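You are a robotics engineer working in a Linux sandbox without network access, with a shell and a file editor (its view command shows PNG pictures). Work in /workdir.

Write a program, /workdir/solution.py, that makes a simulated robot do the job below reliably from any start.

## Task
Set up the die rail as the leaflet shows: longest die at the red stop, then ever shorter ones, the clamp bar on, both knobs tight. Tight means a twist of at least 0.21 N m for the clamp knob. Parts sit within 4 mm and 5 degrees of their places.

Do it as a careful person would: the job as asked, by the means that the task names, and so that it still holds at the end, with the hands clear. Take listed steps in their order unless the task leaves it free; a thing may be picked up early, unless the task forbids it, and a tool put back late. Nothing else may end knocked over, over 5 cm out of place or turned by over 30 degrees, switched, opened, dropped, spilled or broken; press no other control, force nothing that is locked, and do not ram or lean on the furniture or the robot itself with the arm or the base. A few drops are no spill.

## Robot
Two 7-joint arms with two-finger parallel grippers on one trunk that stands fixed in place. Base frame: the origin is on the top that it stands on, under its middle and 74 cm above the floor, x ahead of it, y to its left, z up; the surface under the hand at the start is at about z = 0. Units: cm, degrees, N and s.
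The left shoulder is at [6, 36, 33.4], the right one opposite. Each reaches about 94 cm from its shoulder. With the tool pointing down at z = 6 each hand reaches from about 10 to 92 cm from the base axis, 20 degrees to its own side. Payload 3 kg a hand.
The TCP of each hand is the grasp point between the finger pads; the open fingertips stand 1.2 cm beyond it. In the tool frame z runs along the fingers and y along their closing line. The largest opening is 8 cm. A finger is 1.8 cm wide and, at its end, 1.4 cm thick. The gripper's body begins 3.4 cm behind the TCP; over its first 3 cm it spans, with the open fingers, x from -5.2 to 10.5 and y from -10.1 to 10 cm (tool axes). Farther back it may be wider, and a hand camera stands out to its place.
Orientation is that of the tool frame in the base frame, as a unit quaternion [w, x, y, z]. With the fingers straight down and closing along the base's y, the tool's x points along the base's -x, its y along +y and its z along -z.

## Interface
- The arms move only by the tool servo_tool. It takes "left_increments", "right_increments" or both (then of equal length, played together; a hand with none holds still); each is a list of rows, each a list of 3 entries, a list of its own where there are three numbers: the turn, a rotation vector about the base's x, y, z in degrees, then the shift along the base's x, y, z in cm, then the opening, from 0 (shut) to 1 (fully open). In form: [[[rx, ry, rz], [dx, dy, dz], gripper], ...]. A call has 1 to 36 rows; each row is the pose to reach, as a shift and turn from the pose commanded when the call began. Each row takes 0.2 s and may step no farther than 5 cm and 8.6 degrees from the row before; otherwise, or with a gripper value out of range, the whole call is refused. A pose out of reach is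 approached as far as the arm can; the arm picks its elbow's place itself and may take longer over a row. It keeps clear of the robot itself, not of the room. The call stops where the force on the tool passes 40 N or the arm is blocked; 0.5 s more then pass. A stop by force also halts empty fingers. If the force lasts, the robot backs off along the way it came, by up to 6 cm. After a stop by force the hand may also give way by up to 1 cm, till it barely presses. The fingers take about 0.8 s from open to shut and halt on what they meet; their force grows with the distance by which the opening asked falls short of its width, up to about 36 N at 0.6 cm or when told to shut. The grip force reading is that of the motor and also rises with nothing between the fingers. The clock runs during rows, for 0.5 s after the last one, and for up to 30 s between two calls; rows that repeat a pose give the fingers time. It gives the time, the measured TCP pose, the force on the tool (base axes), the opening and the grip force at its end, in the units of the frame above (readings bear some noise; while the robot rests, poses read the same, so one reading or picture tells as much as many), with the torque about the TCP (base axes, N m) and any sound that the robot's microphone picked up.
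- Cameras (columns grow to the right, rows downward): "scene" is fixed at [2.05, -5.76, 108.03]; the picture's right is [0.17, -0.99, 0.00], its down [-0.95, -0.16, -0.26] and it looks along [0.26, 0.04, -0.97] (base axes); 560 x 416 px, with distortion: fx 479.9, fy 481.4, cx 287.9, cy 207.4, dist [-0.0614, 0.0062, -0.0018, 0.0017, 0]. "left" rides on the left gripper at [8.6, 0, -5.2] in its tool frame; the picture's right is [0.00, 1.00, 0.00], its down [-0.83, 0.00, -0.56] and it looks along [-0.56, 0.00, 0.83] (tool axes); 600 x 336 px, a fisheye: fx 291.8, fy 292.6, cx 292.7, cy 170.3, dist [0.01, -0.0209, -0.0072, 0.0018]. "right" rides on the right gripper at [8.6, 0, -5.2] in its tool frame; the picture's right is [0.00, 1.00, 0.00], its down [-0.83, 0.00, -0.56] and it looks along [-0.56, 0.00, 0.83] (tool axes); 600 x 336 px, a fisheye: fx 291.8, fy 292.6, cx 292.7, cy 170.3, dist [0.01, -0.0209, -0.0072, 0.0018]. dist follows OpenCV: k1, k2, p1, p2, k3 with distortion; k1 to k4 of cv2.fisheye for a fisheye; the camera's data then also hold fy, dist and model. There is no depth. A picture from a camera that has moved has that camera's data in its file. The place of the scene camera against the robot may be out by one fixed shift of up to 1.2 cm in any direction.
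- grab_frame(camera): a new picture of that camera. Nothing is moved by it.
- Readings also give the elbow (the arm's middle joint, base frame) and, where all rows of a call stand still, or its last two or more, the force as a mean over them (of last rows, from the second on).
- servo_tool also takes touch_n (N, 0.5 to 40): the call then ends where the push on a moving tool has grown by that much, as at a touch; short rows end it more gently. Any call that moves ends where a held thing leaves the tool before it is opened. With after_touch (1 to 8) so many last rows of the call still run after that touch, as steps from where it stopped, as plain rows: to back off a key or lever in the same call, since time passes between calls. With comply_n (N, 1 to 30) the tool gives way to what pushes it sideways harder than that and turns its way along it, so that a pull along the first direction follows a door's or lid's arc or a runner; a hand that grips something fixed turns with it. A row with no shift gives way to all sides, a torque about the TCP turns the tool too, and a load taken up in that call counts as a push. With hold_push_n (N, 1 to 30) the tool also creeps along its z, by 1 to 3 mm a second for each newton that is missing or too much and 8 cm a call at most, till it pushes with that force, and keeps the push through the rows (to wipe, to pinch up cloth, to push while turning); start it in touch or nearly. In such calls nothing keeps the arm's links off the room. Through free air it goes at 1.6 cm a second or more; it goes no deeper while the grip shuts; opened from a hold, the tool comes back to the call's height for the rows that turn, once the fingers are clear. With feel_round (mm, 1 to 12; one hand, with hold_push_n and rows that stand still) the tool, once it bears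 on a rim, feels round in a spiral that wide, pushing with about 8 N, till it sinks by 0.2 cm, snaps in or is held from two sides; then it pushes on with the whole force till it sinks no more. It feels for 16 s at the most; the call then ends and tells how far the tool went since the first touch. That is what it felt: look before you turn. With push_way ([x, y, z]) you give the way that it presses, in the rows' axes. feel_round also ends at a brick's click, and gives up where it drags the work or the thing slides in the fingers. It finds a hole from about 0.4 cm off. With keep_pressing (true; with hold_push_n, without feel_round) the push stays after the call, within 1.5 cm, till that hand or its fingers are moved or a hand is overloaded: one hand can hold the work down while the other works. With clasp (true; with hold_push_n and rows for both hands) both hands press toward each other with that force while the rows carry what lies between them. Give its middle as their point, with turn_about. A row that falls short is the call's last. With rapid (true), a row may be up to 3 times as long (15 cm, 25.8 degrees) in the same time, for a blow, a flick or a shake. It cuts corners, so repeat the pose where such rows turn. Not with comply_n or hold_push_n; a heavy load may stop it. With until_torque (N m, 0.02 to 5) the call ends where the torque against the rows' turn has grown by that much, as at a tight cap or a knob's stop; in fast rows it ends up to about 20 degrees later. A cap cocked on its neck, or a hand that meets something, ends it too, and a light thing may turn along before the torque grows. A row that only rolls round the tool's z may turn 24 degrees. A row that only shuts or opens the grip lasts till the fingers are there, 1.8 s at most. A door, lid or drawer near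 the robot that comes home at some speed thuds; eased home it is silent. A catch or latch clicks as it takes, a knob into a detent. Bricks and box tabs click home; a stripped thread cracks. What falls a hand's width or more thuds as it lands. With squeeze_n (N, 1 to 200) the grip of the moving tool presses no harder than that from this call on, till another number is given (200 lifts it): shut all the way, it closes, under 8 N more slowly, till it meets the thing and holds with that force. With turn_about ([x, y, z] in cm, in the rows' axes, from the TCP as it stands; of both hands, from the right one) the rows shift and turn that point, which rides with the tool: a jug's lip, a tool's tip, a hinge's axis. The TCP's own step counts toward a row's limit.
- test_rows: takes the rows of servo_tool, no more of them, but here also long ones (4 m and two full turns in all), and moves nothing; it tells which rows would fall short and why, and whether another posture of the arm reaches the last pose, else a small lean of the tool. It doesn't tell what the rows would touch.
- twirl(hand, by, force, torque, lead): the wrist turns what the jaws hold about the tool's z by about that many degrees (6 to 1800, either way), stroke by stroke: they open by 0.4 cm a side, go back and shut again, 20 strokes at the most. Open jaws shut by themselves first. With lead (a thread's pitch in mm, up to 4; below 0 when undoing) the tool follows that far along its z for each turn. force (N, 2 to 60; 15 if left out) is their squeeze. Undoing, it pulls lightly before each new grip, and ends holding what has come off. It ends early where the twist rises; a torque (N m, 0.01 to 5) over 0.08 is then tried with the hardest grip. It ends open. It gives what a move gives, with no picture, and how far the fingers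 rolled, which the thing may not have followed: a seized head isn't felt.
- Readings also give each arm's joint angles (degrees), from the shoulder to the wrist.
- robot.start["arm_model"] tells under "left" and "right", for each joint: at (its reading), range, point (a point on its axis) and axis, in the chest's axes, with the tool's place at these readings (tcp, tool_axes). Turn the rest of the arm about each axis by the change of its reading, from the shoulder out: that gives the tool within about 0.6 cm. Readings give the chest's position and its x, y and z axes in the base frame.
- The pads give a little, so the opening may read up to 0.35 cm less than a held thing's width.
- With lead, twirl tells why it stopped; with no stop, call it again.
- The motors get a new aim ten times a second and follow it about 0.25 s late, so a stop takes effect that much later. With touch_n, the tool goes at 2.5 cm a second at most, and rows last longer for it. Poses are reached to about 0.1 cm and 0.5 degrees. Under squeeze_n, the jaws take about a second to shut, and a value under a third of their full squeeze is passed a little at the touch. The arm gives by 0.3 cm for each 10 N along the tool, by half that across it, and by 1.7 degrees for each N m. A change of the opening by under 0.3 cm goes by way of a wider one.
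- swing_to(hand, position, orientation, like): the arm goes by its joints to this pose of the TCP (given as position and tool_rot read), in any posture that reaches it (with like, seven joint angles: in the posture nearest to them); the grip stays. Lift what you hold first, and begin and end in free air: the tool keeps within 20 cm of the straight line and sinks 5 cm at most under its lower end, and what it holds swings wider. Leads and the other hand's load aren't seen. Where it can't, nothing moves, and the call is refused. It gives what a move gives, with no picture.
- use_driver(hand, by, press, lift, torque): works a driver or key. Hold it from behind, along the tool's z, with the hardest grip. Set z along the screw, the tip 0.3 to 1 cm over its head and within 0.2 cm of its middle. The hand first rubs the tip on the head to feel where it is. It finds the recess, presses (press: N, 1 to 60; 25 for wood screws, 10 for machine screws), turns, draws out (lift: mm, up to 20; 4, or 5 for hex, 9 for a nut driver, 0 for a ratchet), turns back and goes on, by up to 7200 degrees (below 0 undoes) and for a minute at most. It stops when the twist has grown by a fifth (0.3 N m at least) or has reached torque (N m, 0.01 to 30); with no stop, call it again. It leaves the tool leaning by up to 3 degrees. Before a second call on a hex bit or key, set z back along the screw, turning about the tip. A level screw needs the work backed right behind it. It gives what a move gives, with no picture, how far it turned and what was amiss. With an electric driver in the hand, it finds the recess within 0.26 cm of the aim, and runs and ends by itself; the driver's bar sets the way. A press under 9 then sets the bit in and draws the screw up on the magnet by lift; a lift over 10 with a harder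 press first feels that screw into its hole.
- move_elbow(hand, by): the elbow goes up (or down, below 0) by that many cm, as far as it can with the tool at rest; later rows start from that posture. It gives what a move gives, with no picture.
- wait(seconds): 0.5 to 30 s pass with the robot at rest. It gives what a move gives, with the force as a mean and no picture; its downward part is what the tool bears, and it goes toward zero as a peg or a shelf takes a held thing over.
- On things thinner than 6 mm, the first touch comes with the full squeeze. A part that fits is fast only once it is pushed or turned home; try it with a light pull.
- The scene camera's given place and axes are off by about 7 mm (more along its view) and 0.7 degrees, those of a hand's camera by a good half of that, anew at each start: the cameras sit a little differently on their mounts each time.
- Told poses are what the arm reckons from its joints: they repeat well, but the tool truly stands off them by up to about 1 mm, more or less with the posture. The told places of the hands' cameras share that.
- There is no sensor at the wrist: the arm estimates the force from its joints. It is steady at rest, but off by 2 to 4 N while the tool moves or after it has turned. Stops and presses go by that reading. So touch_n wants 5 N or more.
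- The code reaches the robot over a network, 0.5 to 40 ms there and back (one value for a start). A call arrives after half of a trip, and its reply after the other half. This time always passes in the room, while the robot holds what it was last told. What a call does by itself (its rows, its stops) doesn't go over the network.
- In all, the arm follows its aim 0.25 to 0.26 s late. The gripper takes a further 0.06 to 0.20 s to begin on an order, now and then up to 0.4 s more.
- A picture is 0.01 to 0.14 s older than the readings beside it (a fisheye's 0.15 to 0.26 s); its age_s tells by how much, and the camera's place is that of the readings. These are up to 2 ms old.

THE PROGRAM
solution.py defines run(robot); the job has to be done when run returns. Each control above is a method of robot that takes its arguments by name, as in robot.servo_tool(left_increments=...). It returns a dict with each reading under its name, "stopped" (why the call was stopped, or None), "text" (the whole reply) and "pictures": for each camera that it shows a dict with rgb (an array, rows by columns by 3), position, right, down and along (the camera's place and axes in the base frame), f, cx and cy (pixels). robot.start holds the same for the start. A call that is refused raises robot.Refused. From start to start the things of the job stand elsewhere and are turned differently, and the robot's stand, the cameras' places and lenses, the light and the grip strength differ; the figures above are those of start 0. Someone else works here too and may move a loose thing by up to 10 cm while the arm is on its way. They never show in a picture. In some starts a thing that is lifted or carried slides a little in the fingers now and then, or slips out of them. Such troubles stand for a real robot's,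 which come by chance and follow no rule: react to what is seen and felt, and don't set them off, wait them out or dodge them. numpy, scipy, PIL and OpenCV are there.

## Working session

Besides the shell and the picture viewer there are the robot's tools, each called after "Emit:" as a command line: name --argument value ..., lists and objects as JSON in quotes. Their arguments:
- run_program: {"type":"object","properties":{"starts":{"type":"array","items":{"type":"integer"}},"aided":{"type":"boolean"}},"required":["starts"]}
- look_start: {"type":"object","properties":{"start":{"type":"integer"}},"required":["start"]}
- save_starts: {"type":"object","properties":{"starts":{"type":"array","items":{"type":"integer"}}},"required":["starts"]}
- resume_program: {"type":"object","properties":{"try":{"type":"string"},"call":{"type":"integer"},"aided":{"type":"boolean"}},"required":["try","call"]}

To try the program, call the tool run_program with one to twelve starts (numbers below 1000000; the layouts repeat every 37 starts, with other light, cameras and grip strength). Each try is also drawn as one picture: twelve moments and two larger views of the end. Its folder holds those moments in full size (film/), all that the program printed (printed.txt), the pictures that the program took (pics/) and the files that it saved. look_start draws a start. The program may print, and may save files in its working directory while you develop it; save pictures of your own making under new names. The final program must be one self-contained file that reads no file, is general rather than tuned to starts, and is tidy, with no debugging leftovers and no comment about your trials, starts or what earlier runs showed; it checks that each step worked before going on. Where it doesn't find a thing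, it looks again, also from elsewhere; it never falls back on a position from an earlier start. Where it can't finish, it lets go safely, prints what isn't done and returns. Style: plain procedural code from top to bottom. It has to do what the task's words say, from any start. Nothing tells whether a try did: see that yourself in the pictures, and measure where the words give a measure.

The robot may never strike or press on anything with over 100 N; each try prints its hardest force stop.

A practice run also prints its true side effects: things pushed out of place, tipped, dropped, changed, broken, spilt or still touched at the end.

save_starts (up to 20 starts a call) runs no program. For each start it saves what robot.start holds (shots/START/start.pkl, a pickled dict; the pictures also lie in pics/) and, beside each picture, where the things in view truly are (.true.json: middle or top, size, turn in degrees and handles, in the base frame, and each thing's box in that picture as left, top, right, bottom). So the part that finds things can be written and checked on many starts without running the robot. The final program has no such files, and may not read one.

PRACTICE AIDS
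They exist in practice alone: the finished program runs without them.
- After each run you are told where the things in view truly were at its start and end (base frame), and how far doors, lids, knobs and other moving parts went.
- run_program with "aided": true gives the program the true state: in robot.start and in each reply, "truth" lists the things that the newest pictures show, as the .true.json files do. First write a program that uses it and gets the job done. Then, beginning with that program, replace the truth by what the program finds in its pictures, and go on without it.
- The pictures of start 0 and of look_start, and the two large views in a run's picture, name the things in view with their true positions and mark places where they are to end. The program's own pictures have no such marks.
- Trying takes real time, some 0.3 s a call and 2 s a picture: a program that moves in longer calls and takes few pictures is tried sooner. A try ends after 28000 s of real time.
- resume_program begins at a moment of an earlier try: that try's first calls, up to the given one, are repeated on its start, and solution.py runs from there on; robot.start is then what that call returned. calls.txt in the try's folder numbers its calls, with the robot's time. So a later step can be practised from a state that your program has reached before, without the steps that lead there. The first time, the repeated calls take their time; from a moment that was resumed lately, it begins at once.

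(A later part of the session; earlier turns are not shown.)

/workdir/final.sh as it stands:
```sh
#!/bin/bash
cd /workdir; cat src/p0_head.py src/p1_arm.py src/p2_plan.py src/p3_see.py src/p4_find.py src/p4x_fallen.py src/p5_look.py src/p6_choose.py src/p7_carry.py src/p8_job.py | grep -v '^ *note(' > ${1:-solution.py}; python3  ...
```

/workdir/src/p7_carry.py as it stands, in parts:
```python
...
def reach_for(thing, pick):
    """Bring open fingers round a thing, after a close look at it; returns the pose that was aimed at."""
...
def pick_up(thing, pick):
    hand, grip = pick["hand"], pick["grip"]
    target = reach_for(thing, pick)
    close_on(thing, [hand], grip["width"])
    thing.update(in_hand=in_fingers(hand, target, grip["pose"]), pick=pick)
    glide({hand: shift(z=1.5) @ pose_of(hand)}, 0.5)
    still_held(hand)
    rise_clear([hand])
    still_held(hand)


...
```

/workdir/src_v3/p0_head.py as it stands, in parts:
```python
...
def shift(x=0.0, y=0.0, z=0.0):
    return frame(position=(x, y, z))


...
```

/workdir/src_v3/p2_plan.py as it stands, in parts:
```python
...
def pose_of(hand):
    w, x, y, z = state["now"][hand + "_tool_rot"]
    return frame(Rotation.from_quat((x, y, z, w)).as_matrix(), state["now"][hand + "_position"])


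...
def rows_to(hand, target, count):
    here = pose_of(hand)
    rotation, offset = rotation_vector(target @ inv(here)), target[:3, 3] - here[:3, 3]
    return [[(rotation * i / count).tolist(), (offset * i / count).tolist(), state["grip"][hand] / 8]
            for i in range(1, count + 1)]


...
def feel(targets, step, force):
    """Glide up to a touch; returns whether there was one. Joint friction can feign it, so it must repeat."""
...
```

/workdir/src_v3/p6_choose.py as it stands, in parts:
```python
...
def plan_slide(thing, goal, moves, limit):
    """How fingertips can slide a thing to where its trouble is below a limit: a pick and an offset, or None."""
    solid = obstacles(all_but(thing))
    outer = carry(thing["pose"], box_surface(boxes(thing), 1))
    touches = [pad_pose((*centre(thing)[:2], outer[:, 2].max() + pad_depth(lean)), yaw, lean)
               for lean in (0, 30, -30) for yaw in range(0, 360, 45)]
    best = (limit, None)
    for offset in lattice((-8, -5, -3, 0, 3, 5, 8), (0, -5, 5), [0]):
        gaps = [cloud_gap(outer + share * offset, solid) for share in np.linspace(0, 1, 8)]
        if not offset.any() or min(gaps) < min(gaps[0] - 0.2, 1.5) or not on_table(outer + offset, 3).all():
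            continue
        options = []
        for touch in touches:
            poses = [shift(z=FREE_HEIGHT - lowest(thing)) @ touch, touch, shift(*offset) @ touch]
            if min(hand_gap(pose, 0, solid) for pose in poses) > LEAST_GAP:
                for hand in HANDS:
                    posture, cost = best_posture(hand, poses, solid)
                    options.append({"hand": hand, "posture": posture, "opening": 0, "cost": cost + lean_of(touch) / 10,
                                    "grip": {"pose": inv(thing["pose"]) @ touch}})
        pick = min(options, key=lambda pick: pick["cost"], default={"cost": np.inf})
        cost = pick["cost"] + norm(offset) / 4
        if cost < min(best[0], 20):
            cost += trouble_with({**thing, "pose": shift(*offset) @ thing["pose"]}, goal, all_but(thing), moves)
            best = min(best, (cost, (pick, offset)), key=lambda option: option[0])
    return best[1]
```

Emit:
run_program --starts '[588207,310580,117,130]' --aided true

```text
start 588207: the program ran to its end; ended at 1286 s after 632 calls; force stops 0; side effects: none; picture: runs/040_start588207/film.png
truly, at the start (base frame, cm): seventy millimetre die middle [17.7, 23.7, 2.6], turned 12.0 degrees; fifty millimetre die middle [42.7, -16.0, 2.6], turned 71.0 degrees; forty millimetre die middle [26.4, 32.6, 2.6], turned 157.0 degrees; thirty millimetre die middle [47.2, -41.1, 2.6], turned -80.0 degrees; twenty five millimetre die middle [26.6, -14.5, 2.6], turned 80.0 degrees; twenty millimetre die middle [26.9, 54.9, 2.6], turned 76.0 degrees; fifteen millimetre die middle [25.0, -29.1, 2.6], turned -57.0 degrees; clamp bar middle [25.4, 7.5, 0.5], turned -90.0 degrees; clamp knob middle [41.3, 7.1, 1.2], turned 133.0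 degrees; clamp knob middle [45.8, -4.1, 1.2], turned -75.0 degrees; die leaflet middle [64.2, 4.7, 13.3], turned -88.0 degrees; die holder middle [35.0, 33.5, 1.1], turned -90.0 degrees
truly, at the end (base frame, cm): seventy millimetre die middle [34.0, 9.1, 4.4], turned -90.0 degrees; fifty millimetre die middle [34.0, 3.1, 4.4], turned 90.0 degrees; forty millimetre die middle [34.0, -1.4, 4.4], turned -90.0 degrees; thirty millimetre die middle [34.0, -4.9, 4.4], turned 90.0 degrees; twenty five millimetre die middle [34.0, -7.6, 4.4], turned 90.0 degrees; twenty millimetre die middle [34.0, -9.9, 4.4], turned -90.0 degrees; fifteen millimetre die middle [34.0, -11.6, 4.4], turned -90.0 degrees; clamp bar middle [31.6, 0.0, 4.3], turned 90.0 degrees; clamp knob middle [31.6, 16.5, 6.0], turned -148.0 degrees; clamp knob middle [31.6, -16.5, 6.0], turned -173.0 degrees
162 Trying again: the fingers missed the 70 mm die.
659 Trying again: the fingers had no room to take the bar.
1286 The die rail is set up.

start 310580: the program ran to its end; ended at 1469 s after 712 calls; force stops 1, the hardest at 40 N; side effects: none; picture: runs/040_start310580/film.png
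truly, at the start (base frame, cm): seventy millimetre die middle [32.3, 39.0, 3.6], turned -82.0 degrees; fifty millimetre die middle [42.9, -25.8, 1.3], turned -30.0 degrees; forty millimetre die middle [39.3, 20.4, 2.6], turned 56.0 degrees; thirty millimetre die middle [40.9, -36.8, 2.6], turned -4.0 degrees; twenty five millimetre die middle [28.5, -22.8, 2.6], turned -166.0 degrees; twenty millimetre die middle [44.8, 42.7, 2.6], turned -55.0 degrees; fifteen millimetre die middle [24.7, -35.0, 2.6], turned 44.0 degrees; clamp bar middle [23.2, -4.7, 0.5], turned -91.0 degrees; clamp knob middle [46.1, 2.7, 1.2], turned -138.0 degrees; clamp knob middle [41.7, -15.9, 1.2], turned -124.0 degrees; die leaflet middle [64.4, -4.8, 13.3], turned -82.0 degrees; die holder middle [32.5, 38.0, 1.1], turned -82.0 degrees; die holder middle [35.0, -33.5, 1.1], turned -90.0 degrees
truly, at the end (base frame, cm): seventy millimetre die middle [34.0, 9.1, 4.4], turned -90.0 degrees; fifty millimetre die middle [34.0, 3.1, 4.4], turned 90.0 degrees; forty millimetre die middle [34.0, -1.4, 4.4], turned -90.0 degrees; thirty millimetre die middle [34.0, -4.9, 4.4], turned 90.0 degrees; twenty five millimetre die middle [34.0, -7.6, 4.4], turned -90.0 degrees; twenty millimetre die middle [34.0, -9.9, 4.4], turned -90.0 degrees; fifteen millimetre die middle [34.0, -11.7, 4.4], turned -90.0 degrees; clamp bar middle [31.5, 0.1, 4.3], turned 90.0 degrees; clamp knob middle [31.6, 16.5, 6.0], turned 72.0 degrees; clamp knob middle [31.6, -16.5, 6.0], turned 52.0 degrees
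298 Trying again: the 40 mm die has slipped.
523 Trying again: the left arm was stopped on its way: stopped (left hand): the held thing left the tool; the commanded pose is now the measured one.
1469 The die rail is set up.

start 117: the program ran to its end; ended at 1093 s after 500 calls; force stops 1, the hardest at 40 N; side effects: none; picture: runs/040_start117/film.png
truly, at the start (base frame, cm): seventy millimetre die middle [22.8, 41.6, 2.6], turned 145.0 degrees; fifty millimetre die middle [39.6, -18.2, 3.6], turned -97.0 degrees; forty millimetre die middle [34.0, 28.7, 2.6], turned -145.0 degrees; thirty millimetre die middle [44.3, -38.3, 2.6], turned -109.0 degrees; twenty five millimetre die middle [26.4, -19.4, 2.6], turned 1.0 degrees; twenty millimetre die middle [53.1, 44.8, 1.0], turned 101.0 degrees; fifteen millimetre die middle [22.0, -29.2, 2.6], turned 104.0 degrees; clamp bar middle [13.1, 0.4, 0.5], turned 96.0 degrees; clamp knob middle [41.7, -2.4, 1.2], turned -108.0 degrees; clamp knob middle [50.3, -19.9, 1.2], turned -117.0 degrees; die leaflet middle [62.5, 9.4, 13.3], turned -86.0 degrees; die holder middle [44.5, 31.6, 1.1], turned -94.0 degrees; die holder middle [39.3, -20.7, 1.1], turned -97.0 degrees
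truly, at the end (base frame, cm): seventy millimetre die middle [34.0, 14.1, 4.4], turned -90.0 degrees; fifty millimetre die middle [34.0, 8.1, 4.4], turned -90.0 degrees; forty millimetre die middle [34.0, 3.6, 4.4], turned -90.0 degrees; thirty millimetre die middle [34.0, 0.1, 4.4], turned -90.0 degrees; twenty five millimetre die middle [34.0, -2.6, 4.4], turned -90.0 degrees; twenty millimetre die middle [34.0, -4.9, 4.4], turned 90.0 degrees; fifteen millimetre die middle [34.0, -6.7, 4.4], turned -90.0 degrees; clamp bar middle [31.6, 5.0, 4.3], turned 90.0 degrees; clamp knob middle [31.6, 21.5, 6.0], turned -34.0 degrees; clamp knob middle [31.6, -11.5, 6.0], turned -25.0 degrees
1093 The die rail is set up.

start 130: the program ran to its end; ended at 1063 s after 484 calls; force stops 0; side effects: none; picture: runs/040_start130/film.png
truly, at the start (base frame, cm): seventy millimetre die middle [19.4, 10.7, 2.6], turned -94.0 degrees; fifty millimetre die middle [48.2, -50.6, 2.6], turned -31.0 degrees; forty millimetre die middle [28.4, 9.7, 2.6], turned -23.0 degrees; thirty millimetre die middle [52.1, -62.6, 2.6], turned 6.0 degrees; twenty five millimetre die middle [49.1, -37.9, 2.6], turned -88.0 degrees; twenty millimetre die middle [41.2, 26.9, 2.6], turned -139.0 degrees; fifteen millimetre die middle [20.5, -43.5, 2.6], turned -46.0 degrees; clamp bar middle [20.2, -17.8, 0.5], turned 99.0 degrees; clamp knob middle [44.1, -4.9, 1.2], turned -26.0 degrees; clamp knob middle [41.3, -14.1, 1.2], turned 149.0 degrees; die holder middle [35.0, -53.5, 1.1], turned -90.0 degrees; die leaflet middle [64.7, -22.9, 13.3], turned -94.0 degrees; die holder middle [35.0, 13.5, 1.1], turned -90.0 degrees
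truly, at the end (base frame, cm): seventy millimetre die middle [34.0, -10.9, 4.4], turned -90.0 degrees; fifty millimetre die middle [34.0, -16.9, 4.4], turned 90.0 degrees; forty millimetre die middle [34.0, -21.4, 4.4], turned 90.0 degrees; thirty millimetre die middle [34.0, -24.9, 4.4], turned 90.0 degrees; twenty five millimetre die middle [34.0, -27.6, 4.4], turned 90.0 degrees; twenty millimetre die middle [34.0, -29.9, 4.4], turned -90.0 degrees; fifteen millimetre die middle [34.0, -31.6, 4.4], turned -90.0 degrees; clamp bar middle [31.6, -20.0, 4.3], turned 90.0 degrees; clamp knob middle [31.6, -3.5, 6.0], turned 146.0 degrees; clamp knob middle [31.6, -36.5, 6.0], turned -39.0 degrees
1063 The die rail is set up.
```

```bash
cd /workdir && for d in 310580 117; do echo == $d; n=$(grep -n "stops so far" runs/040_start$d/log.txt | head -1 | cut -d: -f1); sed -n "$((n-7)),$((n+4))p" runs/040_start$d/log.txt | cut -c1-380; done; echo; grep -n -B12 -A3 "no room to take" runs/040_start588207/log.txt | cut -c1-250
```

```text
== 310580
   . swing_to 886.7  r [48.62, -22.48, 38.45] F[0.4, -2.2, -1.2] M[0.32, 0.19, 0.17] w2.58 J[12, -20, 4, 133, 2, 66, 6] 
   . swing_to 888.3  r [42.49, -45.72, 61.59] F[0.8, -3.6, 0.8] M[0.48, 0.34, 0.09] w2.58 J[-14, -28, -1, 105, 0, 100, -15] 
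   . servo_tool 890.4  l [42.58, 45.84, 61.6] F[4.4, -3.2, 4.2] M[0.58, 0.51, 0.16] w0.0 J[-14, -28, -1, 105, 0, 100, -15] 
   . swing_to 892.7  l [50.76, 15.34, 36.32] F[-2.5, 0.2, -0.6] M[0.0, -0.2, 0.05] w0.0 J[14, -11, 12, 127, -4, 64, -84] 
   . swing_to 895.1  l [23.22, -4.83, 13.18] F[-2.3, -0.1, 0.4] M[0.02, -0.2, 0.04] w0.0 J[36, 5, 30, 148, -6, 28, -154] 
locate s100 bar moved [-0.08 -0.    0.  ] [ 0.   0.  -0.2] merit 0.96 at [23.17 -4.78  0.5 ] 178.4 | err [-0.03 -0.08  0.  ] -91.0 0
   . servo_tool 897.5  l [23.07, -4.74, 8.7] F[-3.0, 0.6, 0.1] M[-0.09, -0.3, -0.01] w0.0 J[38, 13, 26, 148, -17, 20, -146] 
   . servo_tool 901.1 {'touch_n': 9} l [23.21, -4.84, 2.25] F[-0.3, -1.1, 1.5] M[0.18, -0.04, 0.08] w0.06 J[46, 25, 16, 144, -29, 13, -137] stopped in row 15 (left hand): the force on the tool passed  stops so far: 1, the hardest at 40 N
   . servo_tool 902.0 {'touch_n': 9} l [23.2, -4.74, 2.26] F[0.2, -0.2, 0.0] M[0.07, -0.01, 0.03] w0.0 J[46, 25, 16, 144, -29, 14, -137]  stops so far: 1, the hardest at 40 N
   . servo_tool 905.2 {'hold_push_n': 7, 'push_way': [0, 0, -1]} l [20.24, -4.83, 2.27] F[3.8, -1.2, 8.6] M[0.17, 0.26, -0.02] w0.0 J[50, 24, 15, 146, -31, 12, -132]  stops so far: 1, the hardest at 40 N
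   . servo_tool 906.7  l [20.14, -4.77, 11.89] F[1.3, 0.7, -1.1] M[-0.02, 0.28, -0.06] w0.0 J[35, 6, 34, 150, -8, 25, -148]  stops so far: 1, the hardest at 40 N
PLAN bar left w 3.0 open 5.6 at [-0.   0.   1.4] lean 0 0 costs 3.6 1.0 goal
== 117
   . swing_to 646.3  r [31.5, 21.53, 13.0] F[1.6, -5.0, 0.6] M[0.52, 0.18, -0.02] w2.92 J[38, 33, 31, 109, -24, 45, -189] 
hold s67 knob moved [0.02 0.03 0.04] [-0.  -0.4 -0. ] merit 0.9 at [31.54 21.49 12.07] 90.1 | err [ 0.04  0.09 -0.03] -24.0 1
rail s67 rail moved [ 0.05 -0.03  0.  ] [ 0.  0. -0.] merit 0.98 at [32.9   4.99  2.8 ] 0.1
   . servo_tool 649.8 {'touch_n': 10} r [31.53, 21.51, 9.33] F[0.5, 0.5, -1.1] M[0.06, 0.04, -0.05] w2.92 J[38, 37, 29, 109, -26, 40, -187] 
hold s68 knob moved [-0.    0.02 -0.01] [-0.  -0.3 -0. ] merit 0.9 at [31.57 21.5   8.34] 90.1 | err [ 0.07  0.1  -0.06] -24.0 0
rail s68 rail moved [0.06 0.01 0.  ] [ 0.  0. -0.] merit 0.92 at [32.91  5.02  2.8 ] 0.1
   . servo_tool 652.5  r [31.56, 21.5, 8.26] F[1.2, 1.5, -0.1] M[0.01, 0.21, 0.12] w2.92 J[39, 38, 28, 108, -27, 39, -187] 
   . servo_tool 654.4 {'touch_n': 6} r [31.6, 21.54, 7.71] F[0.1, -1.1, 0.4] M[0.05, -0.05, -0.05] w2.92 J[39, 39, 28, 108, -28, 39, -187] stopped in row 7 (right hand): the force on the tool passed  stops so far: 1, the hardest at 40 N
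   . servo_tool 655.8 {'touch_n': 6} r [31.6, 21.54, 7.71] F[-0.2, 0.4, 0.4] M[-0.06, -0.02, 0.01] w2.92 J[39, 39, 28, 108, -28, 39, -187] stopped in row 5 (right hand): TOUCH stops so far: 1, the hardest at 40 N
ABOVE -0.03
   . servo_tool 662.5 {'hold_push_n': 6} r [31.58, 21.51, 7.61] F[-3.2, -3.3, 4.9] M[-0.05, 0.24, -0.09] w2.92 J[78, 36, -12, 108, 12, 38, 28]  stops so far: 1, the hardest at 40 N
   . servo_tool 665.0 {'touch_n': 16} r [31.58, 21.51, 7.61] F[0.4, 6.1, -12.2] M[0.14, -0.02, 0.04] w2.92 J[78, 36, -12, 108, 12, 37, 28]  stops so far: 1, the hardest at 40 N

392-   . servo_tool 623.7  r [22.35, 7.53, 11.88] F[-0.7, -0.5, -2.0] M[0.16, -0.04, -0.07] w0.0 J[22, 14, 45, 144, -20, 28, 84] 
393-SLIDE bar right [-3.  0.  0.] 0.5
394-   . servo_tool 639.7  r [22.36, 7.54, 11.88] F[-1.3, -0.7, -1.6] M[0.24, -0.13, 0.02] w0.0 J[22, 14, 45, 144, -20, 28, 84] 
395-   . swing_to 642.2  r [22.44, 7.52, 12.27] F[-1.3, -1.0, 2.1] M[0.14, 0.09, 0.05] w0.0 J[23, 12, 44, 144, -18, 28, 7] 
396-   . swing_to 644.7  r [22.52, 7.57, 12.75] F[-2.7, 0.5, 3.0] M[-0.04, -0.02, 0.16] w0.0 J[22, 12, 45, 144, -17, 29, -69] 
397-   . swing_to 647.2  r [22.53, 7.61, 13.18] F[-2.6, -0.7, 2.4] M[0.07, -0.02, -0.01] w0.0 J[22, 11, 46, 144, -16, 30, -145] 
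398-locate s75 bar moved [ 0.07 -0.03  0.  ] [ 0.   0.  -3.3] merit 0.96 at [22.64  7.61  0.5 ] 177.1 | err [0.04 0.11 0.  ] -93.0 0
399-   . servo_tool 649.5  r [22.64, 7.66, 8.76] F[-3.3, -1.5, 3.7] M[0.05, -0.01, 0.1] w0.0 J[28, 19, 37, 142, -28, 25, -133] 
400-   . servo_tool 653.2 {'touch_n': 9} r [22.72, 7.62, 2.22] F[-0.4, 1.3, 2.8] M[0.01, -0.09, 0.05] w0.0 J[37, 29, 25, 138, -41, 19, -122] stopped in row 15 (right hand): the force on the tool change
401-   . servo_tool 654.1 {'touch_n': 9} r [22.61, 7.6, 2.2] F[0.2, 0.4, -0.5] M[-0.09, 0.04, -0.02] w0.0 J[37, 29, 25, 139, -41, 19, -122] 
402-   . servo_tool 657.2 {'hold_push_n': 7, 'push_way': [0, 0, -1]} r [19.77, 7.74, 2.21] F[2.6, -0.6, 9.3] M[-0.32, 0.09, -0.29] w0.0 J[40, 29, 26, 140, -42, 18, -119] 
403-   . servo_tool 658.8  r [19.62, 7.59, 11.83] F[0.4, -1.6, -4.6] M[0.03, -0.05, -0.17] w0.0 J[23, 13, 46, 145, -20, 28, -135] 
404:>>> 658.8 Trying again: the fingers had no room to take the bar.
405-    truth seventy[34.0, 9.1, 4.4]y-90t0 fifty[34.0, 3.1, 4.4]y90t0 forty[34.0, -1.4, 4.4]y-90t0 thirty[34.0, -4.9, 4.4]y90t0 twenty five[34.0, -7.6, 4.4]y90t0 twenty[34.0, -9.9, 4.4]y-90t0 fifteen[34.0, -11.6, 4.4]y-90t0 bar[19.8, 7.6, 0.5]y-95t0
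406-   . wait 660.4 {'seconds': 1} 
407-   . swing_to 662.5  r [51.89, -15.21, 34.46] F[-0.3, 1.0, -4.3] M[-0.24, -0.04, -0.09] w0.0 J[4, -8, 23, 125, -10, 64, -75] 
```

```bash
cd /workdir && python3 - <<'E'
p='src/p6_choose.py'; s=open(p).read()
a='''"grip": {"pose": inv(thing["pose"]) @ touch}})'''
b='''"grip": {"pose": inv(thing["pose"]) @ shift(z=0.4) @ touch}})'''
assert a in s; open(p,'w').write(s.replace(a,b))
p='src/p7_carry.py'; s=open(p).read()
a='''        target = reach_for(thing, pick)
        rows = rows_to(hand, target, 1) * 4'''
b='''        feel({hand: shift(z=-0.6) @ reach_for(thing, pick)}, 0.08, 5)
        target = pose_of(hand)
        rows = rows_to(hand, target, 1) * 4'''
assert a in s; open(p,'w').write(s.replace(a,b))
E
./build.sh
```

```text
(no output)
```

Emit:
resume_program --try "033_start440507" --call 384

```text
start 440507: the program ran to its end; ended at 2542 s after 716 calls; force stops 0; side effects: none; picture: runs/041_start440507/film.png
truly, at the start (base frame, cm): seventy millimetre die middle [43.5, 35.6, 3.6], turned -80.0 degrees; fifty millimetre die middle [32.7, -30.1, 2.6], turned 164.0 degrees; forty millimetre die middle [37.3, 11.0, 2.6], turned -103.0 degrees; thirty millimetre die middle [21.5, -27.2, 1.3], turned 144.0 degrees; twenty five millimetre die middle [22.7, -19.8, 2.6], turned -25.0 degrees; twenty millimetre die middle [42.9, 51.8, 1.3], turned -57.0 degrees; fifteen millimetre die middle [41.5, -27.4, 3.6], turned -96.0 degrees; clamp bar middle [16.6, -3.5, 0.5], turned -96.0 degrees; clamp knob middle [44.8, 11.9, 1.2], turned -162.0 degrees; clamp knob middle [38.6, 0.9, 1.2], turned -57.0 degrees; die holder middle [41.9, -23.7, 1.1], turned -96.0 degrees; die holder middle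 [43.7, 34.6, 1.1], turned -80.0 degrees; die leaflet middle [60.2, 9.8, 13.3], turned -89.0 degrees
truly, at the end (base frame, cm): seventy millimetre die middle [29.0, 9.1, 4.4], turned -90.0 degrees; fifty millimetre die middle [29.0, 3.1, 4.4], turned 90.0 degrees; forty millimetre die middle [29.0, -1.4, 4.4], turned -90.0 degrees; thirty millimetre die middle [29.0, -4.9, 4.4], turned 90.0 degrees; twenty five millimetre die middle [29.0, -7.6, 4.4], turned 90.0 degrees; twenty millimetre die middle [29.0, -9.9, 4.4], turned 90.0 degrees; fifteen millimetre die middle [29.0, -11.6, 4.4], turned -90.0 degrees; clamp bar middle [16.6, -3.5, 0.5], turned -96.0 degrees; clamp knob middle [44.8, 11.9, 1.2], turned -162.0 degrees; clamp knob middle [38.6, 0.9, 1.2], turned -57.0 degrees
1590 Trying again: the 30 mm die is not to be seen.
2536 Trying again: the 30 mm die is not to be seen.
2542 Not done: the 70 mm die, the 50 mm die, the 40 mm die, the 30 mm die, the 25 mm die, the 20 mm die, the 15 mm die, the clamp bar, a tight knob, a tight knob.
```

```bash
cd /workdir; grep -n -A14 "^STOCK" runs/041_start440507/log.txt | cut -c1-200 | head -60; grep -c . runs/041_start440507/log.txt; sed -n '/^def take_stock/,$p' src/p5_look.py; grep -n "slot" src/p4_find.py src/p4x_fallen.py src/p5_look.py
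```

```text
296:STOCK {'left': [-0.01, -0.26, -0.11, 0.08, 0.07, -0.18], 'right': [0.18, -0.24, -0.95, -0.2, -0.06, 0.35]}
297-   rail 1.0  [2.781e+01 1.000e-02 2.800e+00] -0.1 
298-   leaflet 0.87  [58.5   9.71 13.15] 0.9 
299-   bar 1.0  [16.52 -3.49  0.5 ] 174.4 
300-   knob 1.0  [38.55  0.92  1.2 ] -0.0 
301-   knob 1.0  [44.73 11.82  1.2 ] -0.0 
302-   holder 1.0  [43.7  34.54  1.1 ] 10.3 
303-   holder 1.0  [ 41.86 -23.71   1.1 ] -6.2 
304-   70 mm die 1.0 True [28.99 -8.88  4.49] 89.9 
305-   50 mm die 1.0 True [28.86 10.17  4.44] 90.0 
306-   40 mm die -0.26  [ 9.71 31.28  1.38] 46.6 
307-   . swing_to 1583.8  l [34.61, -12.6, 19.05] F[-0.6, 0.5, -0.6] M[0.01, -0.06, -0.13] w7.99 J[45, 13, 14, 126, 3, 39, 7] 
308-   . swing_to 1586.1  l [25.94, 3.98, 17.22] F[1.1, -0.9, -0.4] M[0.31, -0.17, -0.05] w7.99 J[44, -12, 15, 160, 6, 32, 74] 
309-   . swing_to 1588.5  l [25.97, -8.1, 17.23] F[1.4, -1.0, 0.2] M[0.29, 0.19, -0.01] w7.99 J[59, 4, 6, 140, -1, 36, 86] 
310->>> 1589.5 Trying again: the 30 mm die is not to be seen.
--
569:STOCK {'left': [-0.01, -0.26, -0.11, 0.08, 0.07, -0.18], 'right': [0.18, -0.24, -0.95, -0.2, -0.06, 0.35]}
570-   rail 1.0  [2.781e+01 1.000e-02 2.800e+00] -0.1 
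571-   leaflet 0.87  [58.45  9.79 13.15] 0.9 
572-   70 mm die 1.0 True [28.96 -8.88  4.49] 90.0 
573-   50 mm die 1.0 True [28.97 10.09  4.44] 89.4 
574-   bar 1.0  [16.63 -3.55  0.5 ] 174.4 
575-   knob 1.0  [38.56  0.89  1.2 ] -0.0 
576-   knob 1.0  [44.76 11.81  1.2 ] -0.0 
577-   holder 1.0  [43.71 34.55  1.1 ] 10.4 
578-   holder 1.0  [ 41.88 -23.67   1.1 ] -6.3 
579-   40 mm die 1.0 True [28.94 -1.32  4.46] 89.7 
580-   25 mm die 1.0  [28.94 -4.41  4.49] -92.4 
581-   . swing_to 2530.7  l [34.67, -12.54, 19.04] F[0.0, -0.3, -0.7] M[0.2, 0.03, -0.03] w7.99 J[45, 13, 14, 126, 3, 38, 7] 
582-   . swing_to 2533.0  l [26.08, 3.99, 17.24] F[2.1, -1.6, 0.5] M[0.4, -0.07, -0.04] w7.99 J[44, -12, 14, 160, 6, 32, 74] 
583-   . swing_to 2535.3  l [25.95, -8.09, 17.22] F[1.3, -1.7, -1.1] M[0.26, 0.14, -0.15] w7.99 J[59, 4, 7, 140, 0, 36, 86] 
591
def take_stock():
    """Look over the table and find everything that is not yet fitted."""
    views = survey()
    state["table"] = find_table(views)
    if not state["rail"]:
        views += measure_rail(views)
    known = [state["rail"]] + find_leaflet(views, [state["rail"]])
    known += [thing for thing in state["things"] if thing.get("fitted")]
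    known += [die for die in things_of("die") if not die.get("lost") and still_there(die, views)]
    if not things_of("bar", True):
        known += find_bar(views, known)
    known += find_upright_knobs(views, known)[:2 - len(things_of("knob", True))]
    state["things"] = known + find_holders(views, known)

    lengths = [thing["length"] for thing in missing_parts() if thing["kind"] == "die"]
    for holder in things_of("holder") if missing_parts() else []:
        views += views_from(HANDS, [viewpoint(centre(holder), 33, heading(holder["pose"][:, 0]) + yaw, -50)
                                    for yaw in (0, 20, -20, 180, 160, 200)])
    if len(lengths) > 2:
        dies = find_dies(views, state["things"], len(lengths))
        misfits = np.abs(np.subtract.outer([die["length"] for die in dies], lengths)) ** 2
        for i, j in zip(*linear_sum_assignment(np.minimum(misfits, 0.3))):
            if misfits[i, j] < 0.25:
                resize(dies[i], lengths[j])
                state["things"].append(dies[i])
    if missing_parts():
        look_for_missing(views)
    note("stock", [])
    if missing_parts():
        state["vain_searches"] += 1
        check_row()
        raise Setback(f"the {name(missing_parts()[0])} is not to be seen")
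    if not things_of("bar") + things_of("bar", True):
        raise Setback("the bar is not to be seen")


def locate(thing, view):
    """Correct the place of a thing that rests from a close picture."""
    others = around(thing, state["things"])
    steps = np.arange(-1, 1.01, 0.1)
    offsets = lattice(steps, steps * (2.5 if thing["kind"] == "bar" else 1), [0])
    turns = (0, 4, -4, 8, -8, 12, -12) if thing["kind"] != "knob" else (0,)
    rough = best_offsets([view], [slid(thing, (0, 0, angle)) for angle in turns], offsets, others, 0.02)[0]
    fits = [fit_edges([view], start, slid, (1, 1, 10), (6, 4, 3, 2, 2), others)[0] for start in (thing, rough)]
    merit, found = max([(agreement([view], fit, others), fit) for fit in fits], key=lambda option: option[0])
    note("locate", thing, found, merit, [view])
    if merit < 0.38:
        thing["lost"] = True
        raise Setback(f"the {name(thing)} is not where it was")
    thing["pose"] = found["pose"]


def check_length(die, view):
    """Measure a die in a close picture; if it was taken for another, the two change their roles."""
    others = around(die, state["things"])
    measured = fit_edges([view], die, slid, (1, 1, 10, 1), (8, 6, 4, 3, 2, 2), others)[0]["length"]
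    meant, twin = die["length"], min(things_of("die"), key=lambda other: abs(other["length"] - measured))
    note("length", meant, round(measured, 2))
    if twin is not die and abs(twin["length"] - measured) < 0.17:
        resize(die, twin["length"])
        resize(twin, meant)
        raise Setback(f"the die taken for the {name(twin)} is the {name(die)}")


def check_hold(hand, view, may_pivot=True):
    """Correct how the held thing sits in the fingers; returns whether it could be made out."""
    def moved(thing, values):
        return {**thing, "pose": view["tool"] @ nudge(values) @ inv(view["tool"]) @ thing["pose"]}

    def fit(start, searches):
        spread = (0.06, 0.05, 0.06, 0.3, 1 if may_pivot else 0.1, 0.1)
        found, _ = fit_edges([view], start, moved, spread, searches)
        return found, agreement([view], found, [])

    thing = state["held"][hand]
    meant = {**thing, "pose": view["tool"] @ thing["in_hand"]}
    axes = view["tool"][:3, :3].T
    centred = best_offsets([view], [meant], lattice([0], np.arange(-0.3, 0.31, 0.03), [0]) @ axes, [], 0.1)[0]
    found, merit = fit(centred, (10, 6, 4, 3, 2, 2))
    offsets = lattice(np.arange(-1, 1.01, 0.08), [0], np.arange(-0.8, 2.3, 0.08)) @ axes
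    for start in (centred, meant) if may_pivot else ():
        trials = [moved(start, (0, 0, 0, 0, tilt, 0)) for tilt in sorted(range(-30, 31, 3), key=abs)]
        other, more = fit(best_offsets([view], trials, offsets, [], 0.02)[0], (4, 3, 2, 2))
        if more > max(merit + 0.04, 0.3):
            found, merit = other, more
    note("hold", meant, found, merit, [view])
    if merit > 0.16:
        thing["in_hand"] = inv(view["tool"]) @ found["pose"]
    return merit > 0.16


def rail_seen(view, before=None):
    """The pose of the rail as this picture shows it, which includes the arm's own error here."""
    rail, held = state["rail"], state["held"][view["hand"]]
    before = rail["pose"] if before is None else before
    others = all_but(rail, held) + ([{**held, "pose": view["tool"] @ held["in_hand"]}] if held else [])
    fits = [fit_edges([view], {**rail, "pose": before @ shift(x)}, slid, (0.1, 0.1, 0.02), (4, 3, 2, 2), others, 26)
            for x in (0, 0.25, -0.25)]
    found, share = max(fits, key=lambda fit: round(fit[1], 1))
    note("rail", rail, found, share, [view])
    return found["pose"] if share > 0.5 else before


def sits(thing, view, tolerance=0.4):
    """Whether a picture shows a thing at its place on the rail."""
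    def moved(thing, values):
        return {**thing, "pose": shift(*values) @ thing["pose"]}

    meant = {**thing, "pose": rail_seen(view) @ inv(state["rail"]["pose"]) @ thing["pose"]}
    found, _ = fit_edges([view], meant, moved, (0.05, 0.1, 0.1), (6, 4, 3, 2, 2), all_but(thing))
    merit = agreement([view], found, all_but(thing))
    note("seated", meant, found, merit, [view])
    return merit > 0.25 and norm(centre(found) - centre(meant)) < tolerance
src/p4_find.py:91:def slotted_die(host, values):
src/p4_find.py:92:    """A die in the slot of the rail or of a holder, from its place along it and its length."""
src/p4_find.py:94:    return {"kind": "die", "length": float(np.clip(values[1], 1.3, 7.3)), "slot": True,
src/p4_find.py:231:    """Dies on the table and in slots, the plainest first; their lengths are as measured."""
src/p4_find.py:257:    return fit_edges(views, die, slid, (0.3, 0.3, 0.3 if "slot" in die else 10, 0.3), searches, others)[0]
src/p4_find.py:279:            options.append(climb(views, images, lambda values: slotted_die(host, values), starts, (0.5, 0.5), 2))
src/p4_find.py:285:        for angle in [0] if "slot" in rough else turns:
src/p4x_fallen.py:67:        slotted = slotted_die(host, (carry(inv(host["pose"]), spot)[1], die["length"]))
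src/p4x_fallen.py:68:        roughs += best_offsets(views, [slotted], steps[:, None] * host["pose"][:3, 1], others)
```

```bash
cd /workdir && ./final.sh && cp solution.py final_v4.py && diff final_v3.py final_v4.py; awk 'length>120' solution.py | wc -l; python3 -m py_compile solution.py && echo compiled; ls runs | grep -E "start(740002|555022|3418|236564|302409|515146|305019|232478|58338|193837)$"
```

```text
unused top ['run']
2132 lines
1667c1667
<                                     "grip": {"pose": inv(thing["pose"]) @ touch}})
---
>                                     "grip": {"pose": inv(thing["pose"]) @ shift(z=0.4) @ touch}})
1717c1717,1722
<     set_grip(dict.fromkeys(hands, opening))
---
>     """Open the fingers; where they are halted, try again a little higher."""
>     for _ in range(3):
>         set_grip(dict.fromkeys(hands, opening))
>         if min(opening_of(hand) for hand in hands) > opening - 0.3:
>             break
>         rise(hands, 0.15)
1811c1816,1817
<         target = reach_for(thing, pick)
---
>         feel({hand: shift(z=-0.6) @ reach_for(thing, pick)}, 0.08, 5)
>         target = pose_of(hand)
1930c1936
<         hold = pad_pose((0, 16.3 * side, pad_depth(lean) - 0.006 * abs(lean)), yaw, lean)
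---
>         hold = pad_pose((0, 16.3 * side, 0.1 + pad_depth(lean)), yaw, lean)
0
compiled
```

Emit:
run_program --starts '[740002,555022,3418,236564,302409,515146]'

```text
start 740002: the program ran to its end; ended at 1737 s after 859 calls; force stops 1, the hardest at 40 N; side effects: none; picture: runs/042_start740002/film.png
truly, at the start (base frame, cm): seventy millimetre die middle [32.3, 39.0, 3.6], turned -82.0 degrees; fifty millimetre die middle [42.9, -25.8, 1.3], turned -30.0 degrees; forty millimetre die middle [39.3, 20.4, 2.6], turned 56.0 degrees; thirty millimetre die middle [40.9, -36.8, 2.6], turned -4.0 degrees; twenty five millimetre die middle [28.5, -22.8, 2.6], turned -166.0 degrees; twenty millimetre die middle [44.8, 42.7, 2.6], turned -55.0 degrees; fifteen millimetre die middle [24.7, -35.0, 2.6], turned 44.0 degrees; clamp bar middle [23.2, -4.7, 0.5], turned -91.0 degrees; clamp knob middle [46.1, 2.7, 1.2], turned -138.0 degrees; clamp knob middle [41.7, -15.9, 1.2], turned -124.0 degrees; die leaflet middle [64.4, -4.8, 13.3], turned -82.0 degrees; die holder middle [35.0, -33.5, 1.1], turned -90.0 degrees; die holder middle [32.5, 38.0, 1.1], turned -82.0 degrees
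truly, at the end (base frame, cm): seventy millimetre die middle [34.0, 9.1, 4.4], turned -90.0 degrees; fifty millimetre die middle [34.0, 3.1, 4.4], turned 90.0 degrees; forty millimetre die middle [34.0, -1.4, 4.4], turned 90.0 degrees; thirty millimetre die middle [34.0, -4.9, 4.4], turned -90.0 degrees; twenty five millimetre die middle [34.0, -7.6, 4.4], turned -90.0 degrees; twenty millimetre die middle [34.0, -9.9, 4.4], turned 90.0 degrees; fifteen millimetre die middle [34.0, -11.6, 4.4], turned 90.0 degrees; clamp bar middle [31.5, 0.0, 4.3], turned 90.0 degrees; clamp knob middle [31.6, 16.5, 6.0], turned 142.0 degrees; clamp knob middle [31.6, -16.5, 6.0], turned -112.0 degrees
Trying again: the 30 mm die has slipped.
Trying again: the fingers had no room to take the 30 mm die.
Trying again: the fingers had no room to take the 30 mm die.
Trying again: the 30 mm die has slipped.
The die rail is set up.

start 555022: the program ran to its end; ended at 1220 s after 595 calls; force stops 0; side effects: none; picture: runs/042_start555022/film.png
truly, at the start (base frame, cm): seventy millimetre die middle [43.5, 35.6, 3.6], turned -80.0 degrees; fifty millimetre die middle [32.7, -30.1, 2.6], turned 164.0 degrees; forty millimetre die middle [37.3, 11.0, 2.6], turned -103.0 degrees; thirty millimetre die middle [21.5, -27.2, 1.3], turned 144.0 degrees; twenty five millimetre die middle [22.7, -19.8, 2.6], turned -25.0 degrees; twenty millimetre die middle [42.9, 51.8, 1.3], turned -57.0 degrees; fifteen millimetre die middle [41.5, -27.4, 3.6], turned -96.0 degrees; clamp bar middle [16.6, -3.5, 0.5], turned -96.0 degrees; clamp knob middle [44.8, 11.9, 1.2], turned -162.0 degrees; clamp knob middle [38.6, 0.9, 1.2], turned -57.0 degrees; die leaflet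 middle [60.2, 9.8, 13.3], turned -89.0 degrees; die holder middle [43.7, 34.6, 1.1], turned -80.0 degrees; die holder middle [41.9, -23.7, 1.1], turned -96.0 degrees
truly, at the end (base frame, cm): seventy millimetre die middle [29.0, 9.1, 4.4], turned -90.0 degrees; fifty millimetre die middle [29.0, 3.1, 4.4], turned 90.0 degrees; forty millimetre die middle [29.0, -1.4, 4.4], turned -90.0 degrees; thirty millimetre die middle [29.0, -4.9, 4.4], turned 90.0 degrees; twenty five millimetre die middle [29.0, -7.6, 4.4], turned 90.0 degrees; twenty millimetre die middle [29.0, -9.9, 4.4], turned 90.0 degrees; fifteen millimetre die middle [29.0, -11.6, 4.4], turned -90.0 degrees; clamp bar middle [26.5, 0.0, 4.3], turned -90.0 degrees; clamp knob middle [26.6, 16.5, 6.0], turned 98.0 degrees; clamp knob middle [26.6, -16.5, 6.0], turned 145.0 degrees
Trying again: the fingers missed the knob.
The die rail is set up.

start 3418: the program ran to its end; ended at 1103 s after 501 calls; force stops 0; side effects: none; picture: runs/042_start3418/film.png
truly, at the start (base frame, cm): seventy millimetre die middle [43.9, 41.6, 2.6], turned -141.0 degrees; fifty millimetre die middle [55.6, -17.1, 2.6], turned -148.0 degrees; forty millimetre die middle [25.5, 32.1, 2.6], turned 167.0 degrees; thirty millimetre die middle [25.2, -34.0, 2.6], turned -80.0 degrees; twenty five millimetre die middle [17.1, -18.2, 2.6], turned 86.0 degrees; twenty millimetre die middle [35.1, 64.5, 1.0], turned -114.0 degrees; fifteen millimetre die middle [22.6, -25.7, 2.6], turned -115.0 degrees; clamp bar middle [21.5, 6.6, 0.5], turned -78.0 degrees; clamp knob middle [41.4, 11.7, 1.2], turned -106.0 degrees; clamp knob middle [47.7, 1.3, 1.2], turned -17.0 degrees; die leaflet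 middle [66.3, 9.8, 13.3], turned -86.0 degrees; die holder middle [34.7, 48.0, 1.1], turned -94.0 degrees
truly, at the end (base frame, cm): seventy millimetre die middle [34.0, 19.1, 4.4], turned 90.0 degrees; fifty millimetre die middle [34.0, 13.1, 4.4], turned -90.0 degrees; forty millimetre die middle [34.0, 8.6, 4.4], turned -90.0 degrees; thirty millimetre die middle [34.0, 5.1, 4.4], turned 90.0 degrees; twenty five millimetre die middle [34.0, 2.4, 4.4], turned -90.0 degrees; twenty millimetre die middle [34.0, 0.1, 4.4], turned -90.0 degrees; fifteen millimetre die middle [34.0, -1.6, 4.4], turned 90.0 degrees; clamp bar middle [31.6, 10.0, 4.3], turned -90.0 degrees; clamp knob middle [31.6, 26.5, 6.0], turned -32.0 degrees; clamp knob middle [31.6, -6.5, 6.0], turned -177.0 degrees
The die rail is set up.

start 236564: the program ran to its end; ended at 2075 s after 1130 calls; force stops 0; side effects: none; picture: runs/042_start236564/film.png
truly, at the start (base frame, cm): seventy millimetre die middle [17.3, 16.8, 2.6], turned -104.0 degrees; fifty millimetre die middle [51.6, -29.1, 2.6], turned 104.0 degrees; forty millimetre die middle [51.1, 30.5, 1.3], turned 170.0 degrees; thirty millimetre die middle [46.7, -36.8, 2.6], turned -126.0 degrees; twenty five millimetre die middle [24.8, -22.9, 2.6], turned -40.0 degrees; twenty millimetre die middle [18.9, 37.9, 2.6], turned 155.0 degrees; fifteen millimetre die middle [28.3, -35.0, 2.6], turned -11.0 degrees; clamp bar middle [26.1, 1.3, 0.5], turned -89.0 degrees; clamp knob middle [48.1, -2.2, 1.2], turned 116.0 degrees; clamp knob middle [47.8, -10.0, 1.2], turned -173.0 degrees; die leaflet middle [65.9, -1.1, 13.3], turned -95.0 degrees; die holder middle [41.9, 32.4, 1.1], turned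 -68.0 degrees; die holder middle [35.0, -33.5, 1.1], turned -90.0 degrees
truly, at the end (base frame, cm): seventy millimetre die middle [34.0, 9.1, 4.4], turned 90.0 degrees; fifty millimetre die middle [34.0, 3.1, 4.4], turned 90.0 degrees; forty millimetre die middle [34.0, -1.4, 4.4], turned -90.0 degrees; thirty millimetre die middle [34.0, -4.9, 4.4], turned -90.0 degrees; twenty five millimetre die middle [34.0, -7.6, 4.4], turned 90.0 degrees; twenty millimetre die middle [34.0, -9.9, 4.4], turned 90.0 degrees; fifteen millimetre die middle [34.0, -11.6, 4.4], turned 90.0 degrees; clamp bar middle [31.5, 0.0, 4.3], turned -90.0 degrees; clamp knob middle [31.6, 16.5, 6.0], turned 119.0 degrees; clamp knob middle [31.6, -16.5, 6.0], turned -177.0 degrees
Trying again: the left arm was stopped on its way: stopped (left hand): the held thing left the tool; the commanded pose is now the measured one.
Trying again: the 40 mm die has slipped.
Trying again: the 25 mm die has slipped.
Trying again: the left arm was stopped on its way: stopped (left hand): the held thing left the tool; the commanded pose is now the measured one.
Trying again: the right arm was stopped on its way: stopped (right hand): the held thing left the tool; the commanded pose is now the measured one.
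Trying again: the knob does not take on its stud.
The die rail is set up.

start 302409: the program ran to its end; ended at 1932 s after 979 calls; force stops 0; side effects: ds die on the floor; picture: runs/042_start302409/film.png
truly, at the start (base frame, cm): seventy millimetre die middle [30.0, 39.5, 3.6], turned -90.0 degrees; fifty millimetre die middle [40.2, -25.0, 3.6], turned -78.0 degrees; forty millimetre die middle [38.1, 31.0, 2.6], turned 127.0 degrees; thirty millimetre die middle [20.9, -48.4, 2.6], turned -65.0 degrees; twenty five millimetre die middle [30.7, -18.4, 2.6], turned 138.0 degrees; fifteen millimetre die middle [20.1, -23.9, 2.6], turned 44.0 degrees; clamp bar middle [11.6, 2.4, 0.5], turned 98.0 degrees; clamp knob middle [39.7, 18.0, 1.2], turned -146.0 degrees; clamp knob middle [35.3, -11.1, 1.2], turned -156.0 degrees; die leaflet middle [61.4, 13.3, 13.3], turned -87.0 degrees; die holder middle [30.0, 38.5, 1.1], turned -90.0 degrees; die holder middle [40.8, -27.5, 1.1], turned -78.0 degrees
truly, at the end (base frame, cm): seventy millimetre die middle [29.0, 14.1, 4.4], turned 90.0 degrees; fifty millimetre die middle [29.0, 8.1, 4.4], turned -90.0 degrees; forty millimetre die middle [29.0, 3.6, 4.4], turned 90.0 degrees; thirty millimetre die middle [29.0, 0.1, 4.4], turned -90.0 degrees; twenty five millimetre die middle [29.0, -2.7, 4.4], turned -90.0 degrees; fifteen millimetre die middle [20.1, -23.9, 2.6], turned 44.0 degrees; clamp bar middle [11.6, 2.4, 0.5], turned 98.0 degrees; clamp knob middle [39.7, 18.0, 1.2], turned -146.0 degrees; clamp knob middle [35.3, -11.1, 1.2], turned -156.0 degrees
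Trying again: the left arm was stopped on its way: stopped (left hand): the held thing left the tool; the commanded pose is now the measured one.
Trying again: the 20 mm die is not to be seen.
Trying again: the 20 mm die is not to be seen.
Not done: the 20 mm die, the 15 mm die, the clamp bar, a tight knob, a tight knob.

start 515146: the program ran to its end; ended at 1186 s after 541 calls; force stops 0; side effects: none; picture: runs/042_start515146/film.png
truly, at the start (base frame, cm): seventy millimetre die middle [40.2, 37.8, 3.6], turned -72.0 degrees; fifty millimetre die middle [21.5, -25.8, 2.6], turned 160.0 degrees; forty millimetre die middle [20.4, 24.5, 1.3], turned 30.0 degrees; thirty millimetre die middle [39.9, -51.8, 1.3], turned 174.0 degrees; twenty five millimetre die middle [38.7, -16.2, 2.6], turned 142.0 degrees; twenty millimetre die middle [19.0, 29.9, 1.0], turned 42.0 degrees; fifteen millimetre die middle [26.6, -36.2, 2.6], turned -134.0 degrees; clamp bar middle [21.6, 0.8, 0.5], turned -91.0 degrees; clamp knob middle [48.1, 18.7, 1.2], turned 103.0 degrees; clamp knob middle [44.3, 6.2, 1.2], turned -104.0 degrees; die leaflet middle [65.1, -1.5, 13.3], turned -85.0 degrees; die holder middle [40.5, 36.9, 1.1], turned -72.0 degrees; die holder middle [39.7, -36.2, 1.1], turned -64.0 degrees
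truly, at the end (base frame, cm): seventy millimetre die middle [34.0, 9.1, 4.4], turned 90.0 degrees; fifty millimetre die middle [34.0, 3.1, 4.4], turned 90.0 degrees; forty millimetre die middle [34.0, -1.4, 4.4], turned 90.0 degrees; thirty millimetre die middle [34.0, -4.9, 4.4], turned 90.0 degrees; twenty five millimetre die middle [34.0, -7.6, 4.4], turned 90.0 degrees; twenty millimetre die middle [34.0, -9.9, 4.4], turned 90.0 degrees; fifteen millimetre die middle [34.0, -11.6, 4.4], turned -90.0 degrees; clamp bar middle [31.6, 0.0, 4.3], turned -90.0 degrees; clamp knob middle [31.6, 16.5, 6.0], turned -31.0 degrees; clamp knob middle [31.6, -16.5, 6.0], turned 102.0 degrees
The die rail is set up.
```

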